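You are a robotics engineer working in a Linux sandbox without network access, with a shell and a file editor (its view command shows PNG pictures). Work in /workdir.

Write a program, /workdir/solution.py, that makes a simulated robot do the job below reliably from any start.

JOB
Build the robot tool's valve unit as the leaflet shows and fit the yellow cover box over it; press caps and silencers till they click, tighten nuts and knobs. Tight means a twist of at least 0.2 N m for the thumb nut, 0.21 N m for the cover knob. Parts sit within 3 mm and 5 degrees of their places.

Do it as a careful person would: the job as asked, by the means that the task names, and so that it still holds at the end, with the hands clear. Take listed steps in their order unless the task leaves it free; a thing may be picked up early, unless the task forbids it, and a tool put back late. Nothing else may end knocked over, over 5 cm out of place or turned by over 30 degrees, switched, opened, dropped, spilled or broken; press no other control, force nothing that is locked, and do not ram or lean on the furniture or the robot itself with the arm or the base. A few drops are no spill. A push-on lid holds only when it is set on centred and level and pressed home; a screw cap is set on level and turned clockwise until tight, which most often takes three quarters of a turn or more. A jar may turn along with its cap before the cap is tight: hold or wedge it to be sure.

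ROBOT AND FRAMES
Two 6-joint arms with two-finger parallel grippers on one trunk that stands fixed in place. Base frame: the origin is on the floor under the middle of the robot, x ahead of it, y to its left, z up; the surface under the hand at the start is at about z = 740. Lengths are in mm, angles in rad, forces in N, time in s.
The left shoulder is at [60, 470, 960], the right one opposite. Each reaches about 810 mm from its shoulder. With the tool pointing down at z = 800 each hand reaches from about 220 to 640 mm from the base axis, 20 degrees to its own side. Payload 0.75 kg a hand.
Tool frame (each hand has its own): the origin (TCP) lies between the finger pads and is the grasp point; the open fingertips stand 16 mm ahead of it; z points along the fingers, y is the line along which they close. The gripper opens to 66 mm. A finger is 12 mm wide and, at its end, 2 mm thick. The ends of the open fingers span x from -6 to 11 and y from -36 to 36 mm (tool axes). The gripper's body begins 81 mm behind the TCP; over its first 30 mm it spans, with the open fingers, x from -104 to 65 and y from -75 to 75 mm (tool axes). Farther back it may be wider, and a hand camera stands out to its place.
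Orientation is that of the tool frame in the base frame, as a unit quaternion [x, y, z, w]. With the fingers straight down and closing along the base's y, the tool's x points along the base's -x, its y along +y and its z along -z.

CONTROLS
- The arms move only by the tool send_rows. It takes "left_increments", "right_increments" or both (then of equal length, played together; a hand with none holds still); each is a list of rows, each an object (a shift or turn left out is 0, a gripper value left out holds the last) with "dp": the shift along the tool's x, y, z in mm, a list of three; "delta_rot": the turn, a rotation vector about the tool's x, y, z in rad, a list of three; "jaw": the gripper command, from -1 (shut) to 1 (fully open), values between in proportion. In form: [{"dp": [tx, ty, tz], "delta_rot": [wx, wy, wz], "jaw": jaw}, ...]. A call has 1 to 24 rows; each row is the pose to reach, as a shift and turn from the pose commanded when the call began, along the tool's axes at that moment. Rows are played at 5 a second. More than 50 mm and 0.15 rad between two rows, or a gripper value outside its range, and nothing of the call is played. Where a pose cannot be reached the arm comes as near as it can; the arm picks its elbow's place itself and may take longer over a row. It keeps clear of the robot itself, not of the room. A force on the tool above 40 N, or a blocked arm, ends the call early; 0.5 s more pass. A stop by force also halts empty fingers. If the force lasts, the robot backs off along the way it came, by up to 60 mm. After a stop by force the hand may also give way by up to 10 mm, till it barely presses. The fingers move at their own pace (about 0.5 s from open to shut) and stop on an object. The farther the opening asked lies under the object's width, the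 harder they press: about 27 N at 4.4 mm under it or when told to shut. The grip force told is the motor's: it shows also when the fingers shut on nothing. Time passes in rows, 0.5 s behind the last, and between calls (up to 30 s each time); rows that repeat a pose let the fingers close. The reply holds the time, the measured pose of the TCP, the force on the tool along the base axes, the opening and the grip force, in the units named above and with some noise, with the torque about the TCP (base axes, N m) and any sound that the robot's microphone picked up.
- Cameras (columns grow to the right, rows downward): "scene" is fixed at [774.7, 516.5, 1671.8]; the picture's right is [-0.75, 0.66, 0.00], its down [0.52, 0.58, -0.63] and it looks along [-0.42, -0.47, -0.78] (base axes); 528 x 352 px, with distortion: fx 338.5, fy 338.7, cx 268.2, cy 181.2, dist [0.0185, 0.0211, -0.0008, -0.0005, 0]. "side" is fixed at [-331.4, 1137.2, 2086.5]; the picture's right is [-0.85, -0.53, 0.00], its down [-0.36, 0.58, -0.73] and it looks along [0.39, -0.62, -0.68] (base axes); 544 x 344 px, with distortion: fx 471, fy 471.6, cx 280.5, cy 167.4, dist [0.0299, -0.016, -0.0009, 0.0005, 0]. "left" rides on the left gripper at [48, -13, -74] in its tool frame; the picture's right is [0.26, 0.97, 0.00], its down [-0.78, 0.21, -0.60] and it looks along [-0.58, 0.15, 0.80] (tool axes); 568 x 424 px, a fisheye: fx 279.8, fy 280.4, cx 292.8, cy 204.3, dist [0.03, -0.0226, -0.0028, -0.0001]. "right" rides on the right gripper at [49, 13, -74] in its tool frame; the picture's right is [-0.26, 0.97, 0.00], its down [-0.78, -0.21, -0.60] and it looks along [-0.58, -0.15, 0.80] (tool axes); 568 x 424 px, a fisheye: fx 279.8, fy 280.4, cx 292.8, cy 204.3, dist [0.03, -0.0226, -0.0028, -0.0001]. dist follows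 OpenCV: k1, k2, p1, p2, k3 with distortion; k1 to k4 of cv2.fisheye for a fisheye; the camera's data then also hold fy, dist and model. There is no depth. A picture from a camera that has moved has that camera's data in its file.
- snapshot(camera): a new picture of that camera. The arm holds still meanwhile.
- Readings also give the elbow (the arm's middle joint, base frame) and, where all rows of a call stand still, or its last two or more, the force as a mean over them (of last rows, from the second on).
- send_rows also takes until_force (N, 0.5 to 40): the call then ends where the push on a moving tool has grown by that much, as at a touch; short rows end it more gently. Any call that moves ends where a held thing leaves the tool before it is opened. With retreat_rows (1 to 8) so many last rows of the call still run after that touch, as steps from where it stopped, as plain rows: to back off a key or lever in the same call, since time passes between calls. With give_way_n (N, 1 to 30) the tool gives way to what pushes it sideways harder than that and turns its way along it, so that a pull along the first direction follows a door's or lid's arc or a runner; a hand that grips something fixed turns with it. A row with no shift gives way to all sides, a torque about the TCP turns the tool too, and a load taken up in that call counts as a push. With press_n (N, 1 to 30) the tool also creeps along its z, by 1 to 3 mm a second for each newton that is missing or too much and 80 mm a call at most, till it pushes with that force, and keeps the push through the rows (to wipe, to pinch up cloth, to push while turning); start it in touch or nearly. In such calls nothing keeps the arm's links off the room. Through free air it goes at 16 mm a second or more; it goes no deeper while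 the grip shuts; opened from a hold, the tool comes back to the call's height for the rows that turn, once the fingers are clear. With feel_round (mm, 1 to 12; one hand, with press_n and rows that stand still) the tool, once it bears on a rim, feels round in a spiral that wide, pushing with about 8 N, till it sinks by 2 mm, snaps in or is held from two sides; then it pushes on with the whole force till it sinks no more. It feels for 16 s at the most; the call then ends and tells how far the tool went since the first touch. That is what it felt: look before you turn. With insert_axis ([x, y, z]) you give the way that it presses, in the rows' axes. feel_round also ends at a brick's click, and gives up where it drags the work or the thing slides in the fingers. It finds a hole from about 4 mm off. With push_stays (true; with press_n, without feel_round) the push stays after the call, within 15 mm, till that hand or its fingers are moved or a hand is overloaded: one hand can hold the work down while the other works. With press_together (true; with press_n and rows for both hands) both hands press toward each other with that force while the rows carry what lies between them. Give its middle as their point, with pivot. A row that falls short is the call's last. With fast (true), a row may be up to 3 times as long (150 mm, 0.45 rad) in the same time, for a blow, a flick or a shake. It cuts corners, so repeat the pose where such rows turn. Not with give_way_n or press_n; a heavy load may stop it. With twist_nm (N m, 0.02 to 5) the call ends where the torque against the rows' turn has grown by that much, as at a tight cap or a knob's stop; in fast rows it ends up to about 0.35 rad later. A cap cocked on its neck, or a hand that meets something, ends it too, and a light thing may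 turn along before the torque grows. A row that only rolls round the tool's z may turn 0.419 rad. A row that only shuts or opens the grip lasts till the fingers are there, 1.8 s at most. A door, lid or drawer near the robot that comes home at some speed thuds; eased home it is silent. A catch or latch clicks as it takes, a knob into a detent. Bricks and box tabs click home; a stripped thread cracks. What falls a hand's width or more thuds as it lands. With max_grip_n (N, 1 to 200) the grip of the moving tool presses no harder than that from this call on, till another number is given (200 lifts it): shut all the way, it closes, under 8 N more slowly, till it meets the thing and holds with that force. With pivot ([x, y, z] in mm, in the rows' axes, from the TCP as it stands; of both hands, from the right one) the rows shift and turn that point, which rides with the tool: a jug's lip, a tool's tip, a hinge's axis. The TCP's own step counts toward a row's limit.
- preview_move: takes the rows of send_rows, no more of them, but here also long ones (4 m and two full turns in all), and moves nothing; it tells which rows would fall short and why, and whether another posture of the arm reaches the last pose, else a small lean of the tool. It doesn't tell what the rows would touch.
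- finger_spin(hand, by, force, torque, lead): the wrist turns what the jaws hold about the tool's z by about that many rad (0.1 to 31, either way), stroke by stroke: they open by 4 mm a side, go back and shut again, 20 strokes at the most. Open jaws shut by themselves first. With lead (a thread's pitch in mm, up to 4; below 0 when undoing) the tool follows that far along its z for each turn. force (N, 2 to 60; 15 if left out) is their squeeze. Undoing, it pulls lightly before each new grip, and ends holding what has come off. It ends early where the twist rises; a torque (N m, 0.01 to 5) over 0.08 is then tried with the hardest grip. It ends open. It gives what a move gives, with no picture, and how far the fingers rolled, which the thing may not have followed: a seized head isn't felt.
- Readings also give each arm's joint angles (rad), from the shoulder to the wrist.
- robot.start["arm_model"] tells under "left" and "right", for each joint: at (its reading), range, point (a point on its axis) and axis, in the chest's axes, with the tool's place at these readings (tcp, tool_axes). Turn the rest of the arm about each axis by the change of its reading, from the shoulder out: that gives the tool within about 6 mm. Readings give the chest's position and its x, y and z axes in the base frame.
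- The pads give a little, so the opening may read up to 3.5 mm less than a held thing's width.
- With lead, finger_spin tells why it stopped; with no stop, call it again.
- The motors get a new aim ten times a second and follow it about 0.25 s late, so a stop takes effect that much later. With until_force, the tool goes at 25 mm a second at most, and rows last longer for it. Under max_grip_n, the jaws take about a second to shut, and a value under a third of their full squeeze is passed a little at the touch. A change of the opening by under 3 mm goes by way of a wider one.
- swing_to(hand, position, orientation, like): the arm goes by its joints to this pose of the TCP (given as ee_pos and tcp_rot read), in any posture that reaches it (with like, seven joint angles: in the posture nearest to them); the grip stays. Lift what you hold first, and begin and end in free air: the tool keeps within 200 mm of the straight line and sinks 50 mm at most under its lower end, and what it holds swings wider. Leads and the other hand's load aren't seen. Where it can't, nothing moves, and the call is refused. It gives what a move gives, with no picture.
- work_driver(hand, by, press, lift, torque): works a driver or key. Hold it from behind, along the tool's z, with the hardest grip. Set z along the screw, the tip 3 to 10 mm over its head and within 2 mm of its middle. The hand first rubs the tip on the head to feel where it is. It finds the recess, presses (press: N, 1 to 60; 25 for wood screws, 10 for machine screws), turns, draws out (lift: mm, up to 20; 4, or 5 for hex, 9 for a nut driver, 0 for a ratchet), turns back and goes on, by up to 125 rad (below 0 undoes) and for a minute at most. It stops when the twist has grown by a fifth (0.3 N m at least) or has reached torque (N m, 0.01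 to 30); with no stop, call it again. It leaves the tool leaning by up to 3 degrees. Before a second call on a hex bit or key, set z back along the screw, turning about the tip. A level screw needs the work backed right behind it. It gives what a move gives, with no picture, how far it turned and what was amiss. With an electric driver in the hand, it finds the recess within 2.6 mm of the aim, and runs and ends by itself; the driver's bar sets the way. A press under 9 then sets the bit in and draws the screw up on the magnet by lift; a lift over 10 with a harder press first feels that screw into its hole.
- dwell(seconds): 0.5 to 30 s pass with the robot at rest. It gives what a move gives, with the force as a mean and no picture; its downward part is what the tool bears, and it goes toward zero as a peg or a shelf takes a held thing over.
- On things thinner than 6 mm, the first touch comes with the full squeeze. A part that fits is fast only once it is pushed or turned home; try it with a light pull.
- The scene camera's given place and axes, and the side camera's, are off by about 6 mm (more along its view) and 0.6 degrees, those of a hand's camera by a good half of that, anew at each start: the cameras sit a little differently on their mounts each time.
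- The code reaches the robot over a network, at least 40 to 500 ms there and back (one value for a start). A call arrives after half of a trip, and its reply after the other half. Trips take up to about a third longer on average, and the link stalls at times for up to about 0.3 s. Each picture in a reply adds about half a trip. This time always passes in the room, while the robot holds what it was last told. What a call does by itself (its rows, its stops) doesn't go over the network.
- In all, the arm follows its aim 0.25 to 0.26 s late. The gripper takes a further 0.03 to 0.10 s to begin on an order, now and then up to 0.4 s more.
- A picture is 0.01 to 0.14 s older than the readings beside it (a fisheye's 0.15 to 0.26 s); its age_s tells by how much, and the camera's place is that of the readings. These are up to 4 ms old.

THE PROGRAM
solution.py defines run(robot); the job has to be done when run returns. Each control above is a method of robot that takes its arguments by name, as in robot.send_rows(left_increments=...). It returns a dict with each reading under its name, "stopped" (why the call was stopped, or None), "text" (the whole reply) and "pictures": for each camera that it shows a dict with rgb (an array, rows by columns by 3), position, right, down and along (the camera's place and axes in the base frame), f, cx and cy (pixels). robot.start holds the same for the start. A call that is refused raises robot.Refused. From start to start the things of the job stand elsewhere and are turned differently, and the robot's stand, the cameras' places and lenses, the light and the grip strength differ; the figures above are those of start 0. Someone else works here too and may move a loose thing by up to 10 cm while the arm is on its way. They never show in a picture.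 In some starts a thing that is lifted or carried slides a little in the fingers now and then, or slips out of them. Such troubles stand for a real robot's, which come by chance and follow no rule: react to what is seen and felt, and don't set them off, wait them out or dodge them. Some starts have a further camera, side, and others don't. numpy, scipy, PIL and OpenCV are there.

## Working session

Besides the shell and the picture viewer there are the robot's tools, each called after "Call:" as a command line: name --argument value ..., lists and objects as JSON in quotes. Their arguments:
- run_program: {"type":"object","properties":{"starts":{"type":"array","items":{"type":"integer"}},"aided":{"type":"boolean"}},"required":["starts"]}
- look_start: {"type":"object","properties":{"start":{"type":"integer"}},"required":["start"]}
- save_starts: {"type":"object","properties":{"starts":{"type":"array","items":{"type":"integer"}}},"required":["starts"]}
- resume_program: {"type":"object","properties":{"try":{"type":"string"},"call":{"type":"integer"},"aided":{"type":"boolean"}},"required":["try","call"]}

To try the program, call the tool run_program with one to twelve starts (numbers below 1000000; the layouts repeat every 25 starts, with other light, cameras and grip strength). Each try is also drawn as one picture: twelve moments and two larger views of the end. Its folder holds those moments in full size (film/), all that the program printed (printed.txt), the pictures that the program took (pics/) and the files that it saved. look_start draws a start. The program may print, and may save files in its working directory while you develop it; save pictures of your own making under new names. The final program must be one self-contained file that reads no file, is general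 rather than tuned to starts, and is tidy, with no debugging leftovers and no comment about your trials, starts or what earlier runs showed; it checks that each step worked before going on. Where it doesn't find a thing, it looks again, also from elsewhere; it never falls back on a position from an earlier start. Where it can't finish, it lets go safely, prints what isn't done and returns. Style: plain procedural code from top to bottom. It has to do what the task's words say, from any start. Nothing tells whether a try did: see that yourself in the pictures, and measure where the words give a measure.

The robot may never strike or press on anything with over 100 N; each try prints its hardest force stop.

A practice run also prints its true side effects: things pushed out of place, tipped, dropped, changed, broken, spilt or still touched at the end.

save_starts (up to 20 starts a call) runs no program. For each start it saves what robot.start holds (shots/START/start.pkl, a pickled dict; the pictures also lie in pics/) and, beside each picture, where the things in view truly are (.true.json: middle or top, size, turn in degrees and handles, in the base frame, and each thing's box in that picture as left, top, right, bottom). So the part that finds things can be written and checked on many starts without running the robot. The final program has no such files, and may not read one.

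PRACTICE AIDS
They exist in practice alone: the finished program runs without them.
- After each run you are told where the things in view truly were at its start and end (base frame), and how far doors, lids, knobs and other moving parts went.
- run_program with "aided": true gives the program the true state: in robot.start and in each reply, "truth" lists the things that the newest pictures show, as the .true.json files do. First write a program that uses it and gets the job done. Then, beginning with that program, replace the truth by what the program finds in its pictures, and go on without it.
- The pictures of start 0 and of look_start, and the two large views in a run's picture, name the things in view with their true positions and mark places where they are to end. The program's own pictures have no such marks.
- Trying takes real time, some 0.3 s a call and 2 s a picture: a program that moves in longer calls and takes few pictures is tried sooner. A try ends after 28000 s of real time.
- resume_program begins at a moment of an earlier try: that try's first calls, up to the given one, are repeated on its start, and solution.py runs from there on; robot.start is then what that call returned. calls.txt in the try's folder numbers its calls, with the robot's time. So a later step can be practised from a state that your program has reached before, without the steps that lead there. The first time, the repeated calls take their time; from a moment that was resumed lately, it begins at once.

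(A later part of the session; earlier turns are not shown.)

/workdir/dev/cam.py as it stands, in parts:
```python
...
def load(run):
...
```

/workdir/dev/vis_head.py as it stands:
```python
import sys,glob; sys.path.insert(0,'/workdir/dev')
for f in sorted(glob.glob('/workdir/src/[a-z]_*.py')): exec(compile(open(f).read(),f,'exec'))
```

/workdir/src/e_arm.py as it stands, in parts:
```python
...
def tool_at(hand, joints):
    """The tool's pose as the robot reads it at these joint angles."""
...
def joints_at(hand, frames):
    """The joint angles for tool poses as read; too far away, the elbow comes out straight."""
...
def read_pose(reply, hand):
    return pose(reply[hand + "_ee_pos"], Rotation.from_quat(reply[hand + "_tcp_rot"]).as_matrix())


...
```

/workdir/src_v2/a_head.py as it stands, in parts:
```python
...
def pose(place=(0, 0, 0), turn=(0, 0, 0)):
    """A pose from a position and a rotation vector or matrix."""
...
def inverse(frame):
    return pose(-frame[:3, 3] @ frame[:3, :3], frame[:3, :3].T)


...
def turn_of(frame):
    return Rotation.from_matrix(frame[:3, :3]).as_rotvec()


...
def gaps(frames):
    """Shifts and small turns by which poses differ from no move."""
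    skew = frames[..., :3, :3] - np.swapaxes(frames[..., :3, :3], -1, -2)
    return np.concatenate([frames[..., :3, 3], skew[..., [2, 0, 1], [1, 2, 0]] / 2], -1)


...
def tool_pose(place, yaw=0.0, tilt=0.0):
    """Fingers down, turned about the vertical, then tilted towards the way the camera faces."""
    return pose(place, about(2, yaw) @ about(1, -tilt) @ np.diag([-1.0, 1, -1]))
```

```bash
cd /workdir && grep -n "sag" src_v2/*.py | head; cat > dev/t56.py <<'EOF'
import pickle,sys,glob,numpy as np
np.set_printoptions(precision=0,suppress=True,linewidth=200,sign=' ')
run=sys.argv[1]
f=max(glob.glob(f'/workdir/runs/{run}/c/*.pkl'),key=lambda p:int(p.split('/')[-1][:-4]))
log=pickle.load(open(f,'rb'))['log']; last={}
F=lambda v:' '.join('%5.0f'%x for x in v*1000)
for n,h,q,c,g,s,force,tq in log:
    if h in last and np.abs(q-last[h]).max()>0.3: print('%3d'%n,h[0],' '.join('%5.2f'%x for x in q),'| dir',''.join('+' if x>0 else '-' for x in q-last[h]),'| cmd-q',F(c-q),'| sag',F(np.zeros(6)+s))
    last[h]=q
EOF
python dev/t56.py 012_start0 | head -60
```

```text
src_v2/e_arm.py:151:    How far the joints sag under the command is learnt from where they come to rest in free air.
src_v2/z_dev.py:58:        if 'sag' in job[h]: job[h]['command']=job[h]['command']-job[h].pop('sag')
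  4 l -1.05  0.80  0.47 -0.01  1.88 -0.36 | dir +++--- | cmd-q   -19   -78    -6    -1   227   348 | sag     2   -44    52    -1   -26     1
  6 l -0.99  0.86  0.45 -0.09  1.82 -1.55 | dir ++---- | cmd-q   -51   -79    69    83    24  1184 | sag     0   -37    45    -1   -29     1
  8 l -1.29  0.92  0.42  0.34  1.94 -1.88 | dir -+-++- | cmd-q   293   -79    63  -434  -137   327 | sag    -3   -30    40     1   -16     1
 10 l -1.24  0.16  1.79  0.39  0.79 -0.79 | dir +-++-+ | cmd-q   -40   743 -1334   -57  1132 -1103 | sag     4   -29    46    -5   -23    -9
 12 l -0.81  0.78  0.67 -0.26  1.59  1.25 | dir ++--++ | cmd-q  -432  -641  1128   648  -814 -2034 | sag     2    -8     1    -9    -8     3
 14 l -0.65  0.80  0.49 -0.01  1.85 -0.63 | dir ++-++- | cmd-q  -162   -12   180  -257  -262  1886 | sag    -3   -14     9     0    -6     5
 16 l -0.13  0.24  1.42 -0.01  1.47 -0.11 | dir +-+--+ | cmd-q  -518   539  -905    10   367  -516 | sag    -4   -28    32     3   -20     2
 18 l  0.01 -0.26  2.00 -0.01  1.38  0.04 | dir +-++-+ | cmd-q  -142   479  -577    10    86  -145 | sag    -7    -9    -5    10    -0    -2
 20 l -0.72  0.04  1.69  0.01  1.42 -0.69 | dir -+-++- | cmd-q   714  -300   317     0   -37   717 | sag   -10     1    -8    13     2   -13
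 22 l -1.13  0.18  1.50  0.00  1.45 -1.12 | dir -+--+- | cmd-q   419  -131   165    13   -37   416 | sag     3     5    -9     1    -2    -3
 24 l -0.51 -0.54  2.23 -0.01  1.43 -0.49 | dir +-+--+ | cmd-q  -621   721  -730     8    22  -625 | sag     8    -9     5    -3    -6     4
 26 l  0.13 -0.40  2.15 -0.01  1.39  0.15 | dir ++-+-+ | cmd-q  -639  -138    90    -1    33  -644 | sag    -1     7    -3     9    -1    -3
 27 r  0.95  0.75  0.39 -0.02  2.14  0.04 | dir ++--++ | cmd-q -1086 -1161  1761    22  -740  -173 | sag    11    -5    -7   -19     3    16
 29 r  0.94  0.51  0.99  0.04  1.65  0.37 | dir --++-+ | cmd-q    14   221  -558   -57   469  -328 | sag    -2   -30    47     4   -23     3
 31 r  0.88  0.71  0.72  0.12  1.72  1.56 | dir -+-+++ | cmd-q    55  -224   277   -80   -73 -1178 | sag    -1    -9     7    -1    -6     4
 33 r  1.20  0.90  0.46 -0.30  1.92  1.92 | dir ++--++ | cmd-q  -317  -189   275   426  -212  -362 | sag    -1   -14    15     1   -14    -5
 35 r  1.20 -0.07  2.06 -0.42  0.77  0.89 | dir --+--- | cmd-q    -5   980 -1613   113  1154  1028 | sag    -7    -6    -1     1    -0    -2
 37 r  0.66  0.41  1.33  0.29  1.34 -1.35 | dir -+-++- | cmd-q   534  -489   742  -710  -583  2239 | sag    -3    -1    -1     2    -5     3
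 39 r  0.61  0.71  0.65  0.04  1.78  0.60 | dir -+--++ | cmd-q    54  -289   658   254  -436 -1952 | sag     3    -4    -6    -1     1     2
 41 r  0.16  0.21  1.47  0.03  1.47  0.16 | dir --+--- | cmd-q   452   498  -816    -5   315   454 | sag     4   -10     5    -9    -4     4
 43 r  0.35 -0.58  2.26  0.03  1.44  0.34 | dir +-++-+ | cmd-q  -196   768  -786   -13    21  -192 | sag     3   -10    -2   -10     2    -0
 45 r  1.07  0.02  1.71  0.01  1.41  1.07 | dir ++---+ | cmd-q  -698  -600   550     7    38  -704 | sag    11     2    -5   -10    11    13
 47 r -0.15 -0.41  2.15  0.06  1.41 -0.16 | dir --++-- | cmd-q  1222   441  -459   -39    11  1224 | sag     2     5   -10     7     9     0
 48 l -0.45  0.06  2.46 -0.03  0.48  0.11 | dir -++--- | cmd-q   580  -455  -323    41   915    33 | sag    -7    -7    -6    14    11   -10
 54 l -0.92  1.01  0.51 -0.00  1.49  0.14 | dir -+-+++ | cmd-q   470  -933  1950     7 -1043   -48 | sag     1    -1    -1    17     2   -10
 64 l -0.30  0.47  1.84  0.02  0.40 -0.04 | dir +-++-- | cmd-q  -610   517 -1221   -47   955   202 | sag     0   -26    29    -1   -20     0
 71 l -0.97  1.03  0.65 -0.02  1.05  0.09 | dir -+--++ | cmd-q   671  -543  1170    80  -653  -165 | sag     2   -10    -1    24    -3   -22
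 82 l -0.31  0.07  2.17 -0.01  0.89  2.22 | dir +-++-+ | cmd-q  -654   923 -1510   -19   169 -2113 | sag    -1   -17     8     1    -9    -2
 89 l -0.98  0.94  0.64  0.01  1.58  0.61 | dir -+-++- | cmd-q   669  -722  1571     2  -887  1601 | sag     2    -5    -1    17     2    -9
101 l -0.33  1.03  0.60 -0.01  1.51  1.11 | dir ++-+++ | cmd-q  -635  -187   181    -7   -54  -484 | sag     1   -19    15    -1   -11     1
108 l -0.76  0.91  0.48  0.01  1.73 -1.20 | dir ---++- | cmd-q   419   105   193     4  -337  2284 | sag    -2   -21    18     9   -15     1
109 l -1.00  1.13  0.38  0.01  1.63 -2.55 | dir -+-+-- | cmd-q   662  -111   294     1  -228  3635 | sag    -2   -21    18     9   -15     1
118 l  0.13 -0.44  2.19 -0.01  1.38  0.15 | dir +-+--+ | cmd-q -1132  1440 -1713    24   248 -2694 | sag    -1   -32    43     3   -26    -1
120 r  0.74  1.05  0.60  0.09  1.09 -0.17 | dir ++-+-- | cmd-q  -889 -1459  1540   -44   325    15 | sag    10     6   -18   -18     9     8
128 r  0.47 -0.09  2.35  0.60  0.75 -1.50 | dir --++-- | cmd-q   257  1122 -1631  -501   196  1317 | sag    -2   -19    12    -2   -10    -1
129 r  0.47  0.18  2.42  0.91  0.50 -1.88 | dir -+++-- | cmd-q   259   855 -1700  -812   449  1692 | sag    -2   -19    12    -2   -10    -1
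134 r  0.47  0.07  2.38  0.73  0.61 -1.66 | dir ----++ | cmd-q    -2   212    25   310  -155  -363 | sag    -3    -1     1   -13    -1     9
135 r  0.71  0.14  2.19  0.04  0.82 -0.87 | dir ++--++ | cmd-q  -241   -81   184   681  -198  -792 | sag    -3     2    -2    -4     5    -4
141 r  0.85  0.61  1.38  0.03  1.16 -0.73 | dir ++-+++ | cmd-q  -138  -383   816    -1  -447  -132 | sag    -2    -1     2    -2    -2    -4
157 r -0.15 -0.39  2.10  0.03  1.42 -0.16 | dir --+-++ | cmd-q  1010   911  -720    36  -260  -580 | sag    27    -5     1     8   -26    11
158 l -0.62  0.90  0.98  0.18  1.03 -0.63 | dir -+-+-- | cmd-q   751 -1358  1220  -183   342   781 | sag     2    -6    -6    16     5    -1
165 l -0.98  0.94  0.71 -0.16  1.26  0.64 | dir -+--++ | cmd-q   361   -65   291   341  -253 -1289 | sag     1   -15     4    11    -6    -4
177 l -0.87  0.23  2.10  0.12  0.90  0.76 | dir +-++-+ | cmd-q  -113   697 -1356  -286   300  -121 | sag    -2   -16     8    -4    -8    -1
184 l -0.98  0.64  1.07 -0.00  1.41 -1.18 | dir -+--+- | cmd-q    55  -291   958   125  -569  1881 | sag     2    -6     4    -0    -6     5
185 l -1.02  1.08  0.43 -0.07  1.51 -2.57 | dir -+--+- | cmd-q    96  -727  1597   197  -665  3272 | sag     2    -6     4    -0    -6     5
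196 l -1.12  0.61  1.58  0.01  0.95 -1.11 | dir --++-+ | cmd-q    98   377 -1023   -85   489 -1468 | sag    -1   -28    33     0   -19    -1
202 l -0.96  0.74  1.05 -0.01  1.35  0.10 | dir ++--++ | cmd-q  -159  -121   496     0  -406 -1204 | sag    -1    -9     2    -7    -2     1
210 l -0.97  0.72  1.17  0.02  1.20  3.06 | dir -+-+++ | cmd-q     5     2    17   -23   -18 -2956 | sag    -2   -14     4     1    -7    -1
212 l -0.99  0.06  2.11  0.02  0.92  3.06 | dir --++-- | cmd-q    12   648  -938     3   270    -1 | sag    -2   -14     4     1    -7    -1
214 l -0.25 -0.22  2.12 -0.01  1.24  1.20 | dir +-+-+- | cmd-q  -739   270    -5    30  -326  1850 | sag     1    -7    -2     4    -7   -10
215 l  0.13 -0.39  2.13 -0.01  1.40  0.16 | dir +-+-+- | cmd-q -1121   437   -20    33  -484  2886 | sag     1    -7    -2     4    -7   -10
216 r  0.41  0.43  1.91  0.04  0.81 -0.11 | dir ++-+-+ | cmd-q  -531  -847   245     1   574   -27 | sag    31   -22    44     9   -33    20
223 r  0.84  0.47  1.54  0.03  1.14  0.04 | dir +--+++ | cmd-q  -391    -4   333    14  -372  -149 | sag    35     3    11    10   -36    13
228 r  0.83  0.52  1.54  0.05  1.08  2.63 | dir -+-+-+ | cmd-q    32    -2    21    -6   -25 -2586 | sag    30     1    -6    10   -22    11
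234 r -0.15 -0.42  2.13  0.03  1.42 -0.14 | dir --+-+- | cmd-q   991   942  -639    53  -286  2930 | sag    30    -9     3    15   -23    -7
235 l  0.04  0.16  2.34  0.00  0.64  0.07 | dir -+++-- | cmd-q    94  -591  -191    -3   766    71 | sag     0   -31    12    12     2   -18
241 l -0.90  0.92  0.58  0.00  1.65  0.10 | dir -+--++ | cmd-q   955  -775  1787    15 -1059   -69 | sag     5   -26    20    17   -13   -25
252 l -0.88 -0.06  2.16 -0.12  1.13  2.34 | dir +-+--+ | cmd-q   -67  1031 -1615   131   468 -2238 | sag     6   -16    -8    11    -0   -14
253 l -0.88  0.19  2.28 -0.16  0.76  2.40 | dir +++--+ | cmd-q   -68   782 -1739   167   838 -2304 | sag     6   -16    -8    11    -0   -14
259 l -0.98  0.96  0.57 -0.05  1.49  0.34 | dir -+-++- | cmd-q    81  -766  1715  -110  -767  2021 | sag    -6    -7    -1     9    -8   -35
```

```bash
cd /workdir && cat > solution.py <<'EOF'
exec(open('/workdir/dev/vis_head.py').read())
def run(robot):
    rng=np.random.default_rng(1); log=[]
    C={h:read_pose(robot.start,h) for h in HANDS}
    def go(h,q,extra=0):
        q0=joints_at(h,C[h]); n=int(np.abs(q-q0).max()/0.06)+1
        qs=list(np.linspace(q0,q,n+1)[1:])+[q]*extra
        for i in range(0,len(qs),24):
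            T=tool_at(h,np.array(qs[i:i+24])); st=inverse(C[h])@T
            r=robot.send_rows(**{h+'_increments':[dict(dp=s[:3,3].tolist(),delta_rot=turn_of(s).tolist(),jaw=1) for s in st]})
            C[h]=T[-1]
            if r['stopped']: C[h]=read_pose(r,h); break
        log.append((h,q,joints_at(h,read_pose(r,h)),r[h+'_joint angles'],r[h+'_contact_force'],bool(r['stopped'])))
    go('right',joints_at('right',PARKED['right']))
    h='left'; k=0
    while k<26:
        p=np.array([rng.uniform(260,520),rng.uniform(-120,500),rng.uniform(930,980)])
        out=p-SHOULDER[h]; T=tool_pose(p,np.arctan2(out[1],out[0])+rng.uniform(-1.5,1.5),rng.uniform(-.3,.6))
        q=joints_at(h,T)
        if (q-JOINT_LOW).min()<.08 or (JOINT_HIGH-q).min()<.08: continue
        k+=1
        go(h,q); go(h,q,4); go(h,q+.03,1); go(h,q-.03,1)
    pickle.dump(log,open('log.pkl','wb'))
EOF
```

```text
(no output)
```

Call:
run_program --starts '[102,107]'

```text
start 102: the program ran to its end; ended at 254 s after 116 calls; force stops 0; side effects: none; picture: runs/017_start102/film.png
truly, at the start (base frame, mm): air valve middle [504.0, 524.0, 774.0], turned 139.0 degrees; solenoid coil middle [674.0, 412.0, 752.0], turned -154.0 degrees; air valve middle [585.0, 309.0, 774.0], turned -48.0 degrees; solenoid coil middle [353.0, 312.0, 752.0], turned -48.0 degrees; air valve middle [581.0, 118.0, 774.0], turned -173.0 degrees; solenoid coil middle [680.0, 324.0, 752.0], turned 166.0 degrees; blanking block middle [414.0, 248.0, 758.0], turned -13.0 degrees; clamp bar middle [240.0, 310.0, 756.0], turned -90.0 degrees; yellow cover middle [376.0, -347.0, 815.0], turned 148.0 degrees; coil cap middle [572.0, 202.0, 746.0], turned -73.0 degrees; coil cap middle [291.0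, 389.0, 746.0], turned 144.0 degrees; coil cap middle [224.0, 181.0, 746.0], turned -161.0 degrees; thumb nut middle [525.0, 74.0, 747.0], turned -132.0 degrees; exhaust silencer middle [524.0, -4.0, 759.0], turned -179.0 degrees; cover knob middle [228.0, -56.0, 749.0], turned 20.0 degrees; thumb nut middle [205.0, -161.0, 747.0], turned -166.0 degrees
truly, at the end (base frame, mm): air valve middle [504.0, 524.0, 774.0], turned 139.0 degrees; solenoid coil middle [674.0, 412.0, 752.0], turned -154.0 degrees; air valve middle [585.0, 309.0, 774.0], turned -48.0 degrees; solenoid coil middle [353.0, 312.0, 752.0], turned -48.0 degrees; air valve middle [581.0, 118.0, 774.0], turned -173.0 degrees; solenoid coil middle [680.0, 324.0, 752.0], turned 166.0 degrees; blanking block middle [414.0, 248.0, 758.0], turned -13.0 degrees; clamp bar middle [240.0, 310.0, 756.0], turned -90.0 degrees; yellow cover middle [376.0, -347.0, 815.0], turned 148.0 degrees; coil cap middle [572.0, 202.0, 746.0], turned -73.0 degrees; coil cap middle [291.0, 389.0, 746.0], turned 144.0 degrees; coil cap middle [224.0, 181.0, 746.0], turned -161.0 degrees; thumb nut middle [525.0, 74.0, 747.0], turned -132.0 degrees; exhaust silencer middle [524.0, -4.0, 759.0], turned -179.0 degrees; cover knob middle [228.0, -56.0, 749.0], turned 20.0 degrees; thumb nut middle [205.0, -161.0, 747.0], turned -166.0 degrees

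start 107: the program ran to its end; ended at 248 s after 117 calls; force stops 0; side effects: none; picture: runs/017_start107/film.png
truly, at the start (base frame, mm): air valve middle [407.0, 348.0, 774.0], turned 102.0 degrees; solenoid coil middle [581.0, 140.0, 752.0], turned -65.0 degrees; air valve middle [350.0, 231.0, 774.0], turned -118.0 degrees; solenoid coil middle [582.0, 69.0, 752.0], turned -68.0 degrees; air valve middle [532.0, -111.0, 774.0], turned -158.0 degrees; solenoid coil middle [617.0, 197.0, 752.0], turned -161.0 degrees; blanking block middle [526.0, -230.0, 758.0], turned -105.0 degrees; clamp bar middle [249.0, 142.0, 756.0], turned -57.0 degrees; yellow cover middle [498.0, -533.0, 815.0], turned -95.0 degrees; coil cap middle [588.0, 255.0, 746.0], turned -80.0 degrees; coil cap middle [345.0, 394.0, 746.0], turned -108.0 degrees; coil cap middle [240.0, -235.0, 746.0], turned 167.0 degrees; thumb nut middle [367.0, -383.0, 747.0], turned 162.0 degrees; exhaust silencer middle [528.0, -15.0, 759.0], turned -16.0 degrees; cover knob middle [360.0, -330.0, 749.0], turned 11.0 degrees; thumb nut middle [429.0, -342.0, 747.0], turned -56.0 degrees
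truly, at the end (base frame, mm): air valve middle [407.0, 348.0, 774.0], turned 102.0 degrees; solenoid coil middle [581.0, 140.0, 752.0], turned -65.0 degrees; air valve middle [350.0, 231.0, 774.0], turned -118.0 degrees; solenoid coil middle [582.0, 69.0, 752.0], turned -68.0 degrees; air valve middle [532.0, -111.0, 774.0], turned -158.0 degrees; solenoid coil middle [617.0, 197.0, 752.0], turned -161.0 degrees; blanking block middle [526.0, -230.0, 758.0], turned -105.0 degrees; clamp bar middle [249.0, 142.0, 756.0], turned -57.0 degrees; yellow cover middle [498.0, -533.0, 815.0], turned -95.0 degrees; coil cap middle [588.0, 255.0, 746.0], turned -80.0 degrees; coil cap middle [345.0, 394.0, 746.0], turned -108.0 degrees; coil cap middle [240.0, -235.0, 746.0], turned 167.0 degrees; thumb nut middle [367.0, -383.0, 747.0], turned 162.0 degrees; exhaust silencer middle [528.0, -15.0, 759.0], turned -16.0 degrees; cover knob middle [360.0, -330.0, 749.0], turned 11.0 degrees; thumb nut middle [429.0, -342.0, 747.0], turned -56.0 degrees
```

```bash
cd /workdir && cat > dev/t57.py <<'EOF'
import pickle,sys,glob,numpy as np
F=lambda v:' '.join('%4.0f'%x for x in v*1000)
for run in sys.argv[1:]:
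    log=pickle.load(open(f'runs/{run}/log.pkl','rb'))[1:]
    rows=[]
    for i in range(0,len(log),4):
        a,b,c,d=log[i:i+4]; q=a[1]
        up=c[1]-c[2]; dn=d[1]-d[2]
        ja=np.array(b[3])[[0,1,3,4,5,6]] if len(b[3])==7 else np.array(b[3])
        rows.append((q[2],' '.join('%5.2f'%x for x in q[1:5])+' |arrive '+F(a[1]-a[2])+' |crept '+F(b[2]-a[2])+' |mid '+F((up+dn)/2)+' |half '+F((up-dn)/2)+' |read '+F(ja-b[2])[5:14]))
    print(run); [print(r) for _,r in sorted(rows)]
EOF
python dev/t57.py 017_start102 017_start107
```

```text
017_start102
 0.89  0.61  0.57  1.66 |arrive   -0    1   -5    3    1   -5 |crept   -0    2   -3    4    1   -4 |mid    2  -32   34   -2  -18   -8 |half   -3   22  -10    4    8    6 |read    4   -9
 0.84  0.68  0.25  1.41 |arrive    1    1   -5   -7   -5    2 |crept    1    2   -5   -0    3    1 |mid    0  -11   -4   -9   -2    3 |half   -3   13   13    2   -3    2 |read    1   -2
 0.80  0.77 -0.37  1.31 |arrive    1    1    0  -10  -10   -2 |crept    0    2   -5    0    2   -1 |mid   -2  -16    8   -5   -7    2 |half   -1   19    5    4    5    4 |read    1   -2
 0.73  0.82 -0.14  1.27 |arrive   -1    1   -3   -9  -10    5 |crept   -0    2   -5   -2    2    1 |mid    2   -2  -10   -7   -4    1 |half   -1   15    5    2    3    4 |read   -0    0
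 0.62  1.02 -0.39  1.27 |arrive    2    6   -8   -9   -3    6 |crept   -0    2   -5    0    3    2 |mid   -0  -10    1   -4   -4    1 |half   -0   15    6    5    3    1 |read    2   -4
 0.44  1.34 -0.02  1.39 |arrive    3    7   -8    3   -6   -4 |crept    0    2   -2    1   -1   -0 |mid    2   -7    0   -3   -3    3 |half    0   12    9    4    5    2 |read    2   -2
 0.45  1.37  0.56  1.11 |arrive   -1    5  -11    2   -4    1 |crept   -1    3   -5    1    0   -3 |mid   -0   -6   -9   -6   -2    0 |half   -2   13   11    4    3   -1 |read    2   -3
 0.26  1.51  0.09  1.24 |arrive   -1   10  -11    0   -2   -0 |crept   -0    1   -2    0    1   -0 |mid   -2   -5   -0    4   -3   -3 |half    1   16    3    4    4    2 |read    2   -2
 0.23  1.62  0.24  0.92 |arrive    1  -20   12    5   -8   -7 |crept    1   -1    1   -0   -0    1 |mid    0   -8   -2   -1   -2    2 |half   -1   13    6    5    3   -4 |read    2   -2
 0.21  1.67  0.06  1.17 |arrive    8  -18    6  -15   -3   16 |crept    1   -1    1   -2    1    1 |mid    0   -5   -3   -4   -1    1 |half    1   17    7    3    2    6 |read   -0    0
 0.29  1.69 -0.63  1.05 |arrive    3  -23   12   -4   -8    8 |crept    0   -2    3   -2   -3   -0 |mid    1   -5   -3    5   -2   -3 |half    0   13    6    5    4    0 |read    3   -3
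 0.22  1.69 -0.10  1.31 |arrive    3    7   -1    8   -0   -2 |crept    0    0   -0   -0   -0    0 |mid   -2   -6    4    8   -7   -4 |half    1   12    7    1    3    3 |read    3   -4
 0.18  1.72 -0.46  1.14 |arrive   -1    9  -18    1    9    0 |crept   -0    1   -2    0    1   -0 |mid   -1   -5   -2    0   -2   -3 |half    0   11    8    6    3   -1 |read    1   -1
 0.15  1.78 -0.62  1.03 |arrive   -7    8  -13   -2   -0   -4 |crept   -0    0   -1   -1   -1    1 |mid   -2   -4   -5   -4   -0   -3 |half    3   11    9   -2    1    5 |read    1   -2
 0.16  1.78 -0.09  1.21 |arrive    4  -14    9   -4   -3   -6 |crept    1   -2    2   -3   -1    2 |mid   -3   -4   -3    1    3   -1 |half    4   13    7    2    2    5 |read    1   -3
 0.11  1.83 -0.03  1.47 |arrive   -5    9  -10   10    5   -1 |crept   -0    1   -2    0    1    2 |mid    2   -3   -1    8   -1    1 |half    1   14    6    5    3   -1 |read    1   -2
-0.01  1.91 -0.05  1.15 |arrive   -1  -16    6    5    4   -4 |crept   -0   -1    1    0    0   -0 |mid   -8   -8    3    7   -5  -10 |half    1   14   -0    3    8    1 |read    2   -2
-0.04  1.93 -0.07  1.03 |arrive    8  -14    7  -15   -4   16 |crept    0   -1    2   -0   -1    0 |mid    2   -3    0   -7   -3    5 |half    0    9   11    5    1   -2 |read   -0   -1
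 0.05  1.93 -0.16  1.11 |arrive   -6  -15    8   -7    1    2 |crept   -0   -1    1   -0   -0   -0 |mid    2   -3   -4   -6    2    4 |half    1    9   13    0   -1    2 |read    1   -3
 0.00  1.99 -0.02  1.15 |arrive    2    6    9    5   -8   -8 |crept    1    1    1   -1   -1   -0 |mid    1   -1   -3    9   -2   -2 |half    3    8   11    3   -0    1 |read    1   -0
-0.09  2.00  0.41  1.03 |arrive   -4   -8    2    1   -2   -7 |crept   -0   -1    0   -0    0    0 |mid    2   -3   -2   -4   -1    5 |half    0   11    7    5    3   -3 |read    3   -1
-0.07  2.07 -0.46  0.90 |arrive   -0  -12    7   14   -9   -8 |crept    0   -2    4   -1   -1    1 |mid   -7   -4   -2    8   -7  -10 |half    3    9   11    1    1    4 |read    1   -2
-0.22  2.15  0.12  1.07 |arrive   -4   -9    2   15    3  -10 |crept    1   -2    4   -0   -2    1 |mid   -7   -2   -7   14    3  -10 |half    1   10    4    2    5   -1 |read    2   -2
-0.42  2.29  0.12  1.24 |arrive   -5   -4    5    8   -3   -9 |crept   -1   -3    2    2   -1   -1 |mid   -9    7   -4    8   -1   -8 |half    5    6    7    1    3    4 |read    1   -2
-0.36  2.31  0.54  1.13 |arrive   -1   -5    6   -3    4    2 |crept    0   -3    5    1   -2    1 |mid    1    5   -3   -2   -2    2 |half    5    7    8    3    3    3 |read    2   -1
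-0.33  2.33  0.01  1.15 |arrive   -5   -2    4   10    2  -14 |crept   -1    0    2    2    0   -2 |mid   -3    4   -1    6   -2   -3 |half    4    4   10    2    3   -0 |read    0   -0
017_start107
 0.89  0.61  0.57  1.66 |arrive    2   11  -13   10    7   -7 |crept    0    3   -7    3    2   -4 |mid    3    0  -13    3    4    6 |half   -2   10   16    2   -0    3 |read    1   -1
 0.84  0.68  0.25  1.41 |arrive    2    5    4    2   -2    3 |crept    0    1   -2   -0    1    1 |mid   -1  -12    9    0   -5   -5 |half   -5   21   -3    3    9    2 |read    2   -2
 0.80  0.77 -0.37  1.31 |arrive    1   18  -25   -2   14   -8 |crept   -0    2   -5    0    3    0 |mid   -2   -1  -12    5    8   -7 |half   -0   11   17   -1   -5    8 |read    1   -3
 0.73  0.82 -0.14  1.27 |arrive    1   15  -16    1   -1    3 |crept   -0    1   -2    0    1   -1 |mid    2    6  -20   -1    8   -1 |half   -2    7   28   -0  -11    7 |read    1   -1
 0.62  1.02 -0.39  1.27 |arrive    0   20  -25   -1    7   -5 |crept    0    1    0   -3   -3    2 |mid   -2    8  -23    7   10   -8 |half   -3   17    8    4    1    3 |read    3   -5
 0.44  1.34 -0.02  1.39 |arrive   -3    6   -2   11   -4   -9 |crept   -0    0   -1    1   -1   -1 |mid   -3   -1  -10    9    7   -5 |half   -0   13    7    3    5    4 |read    2   -3
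 0.45  1.37  0.56  1.11 |arrive    0   28  -40    0   11    6 |crept   -0    3   -6    4    0   -3 |mid    2    9  -31   -6   13    9 |half    4   12    9    3   -5    7 |read    2   -1
 0.26  1.51  0.09  1.24 |arrive   -5   22  -31    8   17   -2 |crept    0    3   -5   -3    3    1 |mid  -10    2  -17   17   15  -16 |half   -1   10   10    4    3    2 |read    1   -1
 0.23  1.62  0.24  0.92 |arrive   -1   -4  -13   10    8   -9 |crept   -0   -1    5    1   -3   -3 |mid   -4    4  -10    9    8   -9 |half    0   14    6    2    4    1 |read    2   -3
 0.21  1.67  0.06  1.17 |arrive    4   -9   -1   -1    6    8 |crept   -0   -1    2    0   -1   -0 |mid    2   12  -18   -3   10   -0 |half    3    7   12    3    2    5 |read    2   -1
 0.29  1.69 -0.63  1.05 |arrive   -5  -18    6    8  -10   -5 |crept   -0   -1    0    0    0   -1 |mid   -5   -2   -1   14   -6  -10 |half    1    9    6    4    5    3 |read    1   -3
 0.22  1.69 -0.10  1.31 |arrive   -3    8   -5   17   10  -16 |crept    0   -0    1   -0   -1    0 |mid   -2   -0  -13   20   10   -9 |half    1   11    8    4    3    1 |read    0   -3
 0.18  1.72 -0.46  1.14 |arrive   -9   25  -30   20    6  -16 |crept   -0    1   -2    0    1   -0 |mid   -8    7  -18   11    2  -19 |half    1   13    4    4    5    1 |read    0   -2
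 0.15  1.78 -0.62  1.03 |arrive   -9   19  -20    7   -1   -7 |crept   -2   -1   -2    1   -1   -1 |mid  -12    7  -14   14   -1  -25 |half    2   13   11    4   -1    6 |read    3   -3
 0.16  1.78 -0.09  1.21 |arrive   -3  -10   -4    2   14   -9 |crept    0   -1    1   -2    2    1 |mid    3   -1   -3    4    7   -1 |half   -3   11    8    3    2    0 |read    2   -3
 0.11  1.83 -0.03  1.47 |arrive   -8   12  -18   16   16   -9 |crept    0    1   -1    0    1    0 |mid   -9    0  -14   13   13  -18 |half    3   13    8    3   -0    2 |read    1   -3
-0.01  1.91 -0.05  1.15 |arrive  -11  -12   -9   24   14  -20 |crept   -0   -1    2   -0   -1   -0 |mid   -7    5  -11   20    3  -13 |half    1   12    5    3    7    1 |read    2   -2
-0.04  1.93 -0.07  1.03 |arrive    1   -2   -4    1    6   -4 |crept    1   -2    3   -2   -3    1 |mid   -1   -1   -1    6    1   -7 |half    5    9    4   -1    5    8 |read    3   -3
 0.05  1.93 -0.16  1.11 |arrive   -9   -5    0    6    4  -11 |crept   -0   -1    1   -0   -0    0 |mid   -5    9  -17    6   12  -10 |half    3   10   11    1   -1    4 |read    1   -2
 0.00  1.99 -0.02  1.15 |arrive   -3  -20    3   20    6  -19 |crept    1   -2    3   -0   -2    1 |mid   -3   -5   -8   24    7  -15 |half    1    8    7    2    3    2 |read    2   -1
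-0.09  2.00  0.41  1.03 |arrive   -4   -3   -3    6    9   -3 |crept   -2   -1    1    2   -1   -3 |mid   -7    2   -6    6   12   -8 |half    2    8   10    3    5    2 |read    1   -1
-0.07  2.07 -0.46  0.90 |arrive  -12   -7   -3   29  -12  -27 |crept   -0   -1    2    2   -2   -0 |mid  -13    1  -10   30   -8  -26 |half    3    8    8    1    3    2 |read    2   -3
-0.22  2.15  0.12  1.07 |arrive  -10  -10  -11   27   18  -23 |crept    0   -1    2    0   -1    0 |mid  -13   -2  -22   30   21  -22 |half    3    7    7    0    7    2 |read    3   -4
-0.42  2.29  0.12  1.24 |arrive  -15    0   -4   19    9  -22 |crept    2   -2    3   -1   -3    2 |mid  -20    9  -14   22   14  -30 |half   -1    1    8    2    8   -1 |read    0   -1
-0.36  2.31  0.54  1.13 |arrive   -7    3   -5    7   15   -2 |crept   -0   -2    2    5    1   -0 |mid   -5   17  -14    2   10    2 |half    1    5    7    4    3    3 |read   -0   -0
-0.33  2.33  0.01  1.15 |arrive   -4   -2   -5   19   11  -21 |crept   -0   -0    2    2    1   -1 |mid   -7   13  -12   18    4  -18 |half    1    7    5    5    9   -1 |read    1   -3
```

```bash
cd /workdir && cat > dev/t58.py <<'EOF'
exec(open('/workdir/dev/vis_head.py').read())
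from scipy.optimize import least_squares
F=lambda v:' '.join('%4.0f'%x for x in v*1000)
for run in sys.argv[1:]:
    log=pickle.load(open(f'runs/{run}/log.pkl','rb'))[1:]
    C=tool_at('left',np.array([l[1] for l in log])); Q=np.array([l[2] for l in log])
    def res(e):
        r=joints_at('left',pose(e[:3],e[3:6])@C)-Q
        return (r[2::4]+r[3::4])/2
    e=least_squares(lambda e:res(e).ravel(),np.zeros(6),x_scale=[1,1,1,.003,.003,.003]).x
    print(run,gaps(inverse(C[0])@pose(e[:3],e[3:])@C[0])/UNITS,'rms before',F(np.sqrt((res(e*0)**2).mean(0))),'after',F(res(e).std(0)),'mean',F(res(e).mean(0)))
    r=joints_at('left',pose(e[:3],e[3:6])@C)-Q
    for i in range(0,len(log),4):
        print('%3d'%i,' '.join('%5.2f'%x for x in Q[i][1:5]),'|arrive',F(r[i]),'|mid',F((r[i+2]+r[i+3])/2),'|half',F((r[i+2]-r[i+3])/2))
EOF
python dev/t58.py 017_start102 017_start107
```

```text
017_start102 [ 0.2372477  -0.93961303  0.01825793  0.1506239   0.10944775 -0.05065761] rms before    3    9    8    6    5    5 after    4    7    6    5    3    4 mean    0   -4   -4   -0   -3   -1
  0 -0.00  1.98 -0.03  1.16 |arrive    3    8    7    2  -10   -7 |mid    1    1   -4    6   -4   -2 |half    3    9   11    3    0    1
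  4  0.10  1.84 -0.04  1.47 |arrive   -5   10  -13    8    3   -0 |mid    3   -1   -4    6   -2    1 |half    1   14    6    5    3   -1
  8  0.43  1.34 -0.02  1.39 |arrive    4    8  -13    2   -5   -3 |mid    3   -6   -4   -4   -3    3 |half    0   12    9    4    5    2
 12  0.89  0.62  0.56  1.66 |arrive    1    6  -18    4    5   -2 |mid    3  -27   21   -2  -14   -5 |half   -3   22  -10    4    8    6
 16  0.31  1.68 -0.63  1.06 |arrive    4  -22    9   -6   -9    9 |mid    1   -4   -6    3   -2   -2 |half    0   13    6    5    5    0
 20 -0.06  2.06 -0.47  0.91 |arrive   -0  -11    5   10  -11   -7 |mid   -7   -3   -3    4   -9   -8 |half    3    9   11    1    1    4
 24  0.17  1.74 -0.46  1.13 |arrive    0   10  -21    0    8    1 |mid    0   -4   -5   -1   -3   -2 |half    0   11    8    5    3   -1
 28  0.22  1.69 -0.11  1.31 |arrive    3    8   -4    6   -1   -2 |mid   -1   -5    1    6   -8   -4 |half    1   12    7    1    3    3
 32 -0.42  2.28  0.12  1.24 |arrive   -4   -3    4    6   -6   -9 |mid   -8    9   -5    7   -4   -8 |half    4    6    7    1    3    4
 36  0.44  1.38  0.56  1.11 |arrive    1    6  -14    3   -5    1 |mid    1   -5  -13   -4   -2    1 |half   -2   13   11    4    3   -0
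 40 -0.03  1.92 -0.05  1.04 |arrive    9  -13    5  -15   -6   17 |mid    3   -2   -2   -7   -5    6 |half    0    9   11    5    1   -2
 44 -0.35  2.30  0.54  1.12 |arrive    0   -4    4   -1    1    1 |mid    3    6   -4   -1   -6    1 |half    5    7    8    3    3    3
 48  0.61  1.03 -0.38  1.27 |arrive    3    7  -15   -9   -2    5 |mid    1   -8   -5   -5   -2    0 |half   -0   15    6    5    4    1
 52 -0.33  2.33 -0.00  1.15 |arrive   -5   -1    3    8   -1  -13 |mid   -2    6   -2    4   -5   -3 |half    3    4   10    2    3   -1
 56  0.73  0.82 -0.13  1.28 |arrive    1    4  -11   -9   -8    5 |mid    3    0  -18   -7   -2    1 |half   -1   16    5    2    4    4
 60  0.25  1.61  0.24  0.93 |arrive    3  -20    9    4   -9   -6 |mid    1   -7   -5   -2   -3    2 |half   -1   13    6    5    3   -4
 64  0.17  1.78 -0.08  1.22 |arrive    5  -13    6   -4   -4   -5 |mid   -2   -3   -6   -0    2   -1 |half    4   13    7    2    2    5
 68  0.84  0.68  0.26  1.42 |arrive    3    4  -15   -6   -2    3 |mid    2   -8  -13   -8    1    4 |half   -2   13   13    2   -3    2
 72  0.23  1.66  0.07  1.17 |arrive   10  -17    3  -15   -4   17 |mid    2   -4   -6   -3   -2    2 |half    1   17    7    3    2    6
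 76  0.00  1.90 -0.05  1.15 |arrive   -0  -15    4    3    3   -3 |mid   -8   -7    1    5   -6   -9 |half    1   14   -0    3    8    1
 80 -0.08  2.00  0.40  1.03 |arrive   -2   -8   -0    2   -4   -7 |mid    4   -2   -4   -4   -3    4 |half    0   11    6    5    3   -3
 84  0.25  1.52  0.09  1.25 |arrive    1   11  -14   -1   -3    0 |mid   -1   -4   -3    3   -3   -2 |half    1   16    3    4    5    2
 88  0.06  1.93 -0.15  1.11 |arrive   -4  -14    6   -7   -0    2 |mid    3   -2   -7   -7    1    5 |half    1    9   13    0   -1    2
 92  0.80  0.77 -0.36  1.32 |arrive    2    4  -10  -10   -7   -3 |mid   -1  -12   -2   -5   -4    1 |half   -1   19    5    4    5    4
 96 -0.21  2.15  0.10  1.07 |arrive   -4   -7    1   12    0  -10 |mid   -7   -0   -8   11   -0  -10 |half    1   11    4    2    5   -1
100  0.14  1.79 -0.62  1.03 |arrive   -6    9  -16   -3   -1   -3 |mid   -0   -3   -8   -5   -1   -2 |half    3   11    9   -2    1    5
017_start107 [ 0.6017735   0.28063979  2.84823737  0.27105579  0.83598717 -0.05072288] rms before    8    7   15   14   10   14 after    4    7    8    6    5    5 mean   -0   -3   -4   -2   -3   -2
  0  0.02  1.99 -0.04  1.15 |arrive    4  -18   11    3   -5   -5 |mid    4   -3    1    7   -4   -2 |half    0    9    7    3    2    1
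  4  0.10  1.85 -0.05  1.46 |arrive   -2   11  -10    3    6    2 |mid   -3   -2   -6    1    3   -7 |half    2   14    7    4   -1    2
  8  0.43  1.34 -0.03  1.39 |arrive    1   -1    6   -2  -14   -3 |mid    1   -8   -2   -3   -3    1 |half   -1   14    6    3    5    4
 12  0.88  0.63  0.56  1.65 |arrive    4   -3   -2    2   -3  -12 |mid    5  -13   -2   -4   -6    0 |half   -2   12   13    1    1    4
 16  0.31  1.69 -0.64  1.06 |arrive   -0  -21   12  -11  -13   10 |mid   -1   -5    5   -5   -9    5 |half   -0   10    5    4    5    3
 20 -0.07  2.07 -0.49  0.91 |arrive   -4   -4    6    5  -17   -6 |mid   -5    3   -2    6  -12   -5 |half    2    9    8    3    2    2
 24  0.15  1.75 -0.48  1.13 |arrive   -4   20  -23    4    1   -3 |mid   -3    2  -10   -6   -4   -6 |half    0   14    3    5    5    1
 28  0.22  1.70 -0.12  1.30 |arrive    3    6    2    2    1   -5 |mid    4   -2   -5    5    0    2 |half    1   12    8    5    3    0
 32 -0.42  2.29  0.11  1.23 |arrive   -3   -3    5    5   -5   -9 |mid   -9    5   -5    7    0  -17 |half   -2    2    8    3    8   -2
 36  0.42  1.41  0.56  1.10 |arrive    1   17  -35   -2    3    2 |mid    3   -2  -26   -8    5    5 |half    4   13    8    2   -5    7
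 40 -0.04  1.93 -0.07  1.03 |arrive    5  -10    4  -11   -4    5 |mid    3   -9    6   -6  -10    1 |half    5    9    4   -0    5    7
 44 -0.36  2.31  0.53  1.11 |arrive   -3   -6    3    3    1   -5 |mid   -1    8   -7   -1   -3   -1 |half    1    6    7    3    3    3
 48  0.60  1.05 -0.39  1.26 |arrive    4   10  -16  -14   -2    2 |mid    1   -2  -14   -6    2   -1 |half   -4   18    7    4    1    3
 52 -0.33  2.34 -0.01  1.14 |arrive    5   -4    3    4   -2   -7 |mid    1   11   -4    2   -8   -4 |half    0    9    4    6    8   -2
 56  0.72  0.84 -0.14  1.27 |arrive    3    3   -7   -8  -12    6 |mid    4   -7  -10   -9   -2    2 |half   -2    8   26   -0  -10    6
 60  0.24  1.63  0.23  0.91 |arrive    3  -12   -6   -1   -3   -5 |mid   -0   -5   -3   -2   -3   -5 |half   -0   14    5    2    4    1
 64  0.17  1.79 -0.09  1.20 |arrive    1  -16    3  -10    4   -0 |mid    7   -7    3   -8   -3    8 |half   -3   12    7    3    2    0
 68  0.83  0.67  0.25  1.42 |arrive    3   -9   13   -2  -12   -0 |mid    0  -26   19   -4  -15   -7 |half   -5   22   -6    3   10    2
 72  0.22  1.67  0.06  1.16 |arrive    7  -18    4   -8   -4   11 |mid    5    3  -12  -11   -0    3 |half    3    8   11    3    2    5
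 76 -0.00  1.92 -0.07  1.14 |arrive   -3  -13   -0    7    4   -6 |mid    1    3   -2    2   -7   -0 |half    1   13    5    4    6    1
 80 -0.08  2.01  0.40  1.02 |arrive    1  -11    4   -1   -4   -1 |mid   -3   -6    1   -2   -1   -7 |half    2    9    9    3    5    1
 84  0.24  1.54  0.08  1.23 |arrive    0   15  -22   -5    6    5 |mid   -5   -6   -8    3    4   -9 |half   -2   11    9    4    3    1
 88  0.05  1.93 -0.17  1.10 |arrive   -6  -13    6   -5   -6   -2 |mid   -1    1  -11   -5    2   -1 |half    3   11   10    2   -1    4
 92  0.78  0.79 -0.37  1.29 |arrive    3    7  -14  -13    5   -2 |mid    0  -12   -1   -7   -1   -1 |half   -1   13   15   -1   -4    8
 96 -0.21  2.17  0.09  1.05 |arrive   -0   -9   -2   10    5   -8 |mid   -3   -1  -13   12    8   -7 |half    2    8    7    1    6    1
100  0.13  1.80 -0.63  1.03 |arrive   -4   12  -13   -9   -5    7 |mid   -8    0   -8   -2   -5  -11 |half    1   13   11    4   -1    5
```

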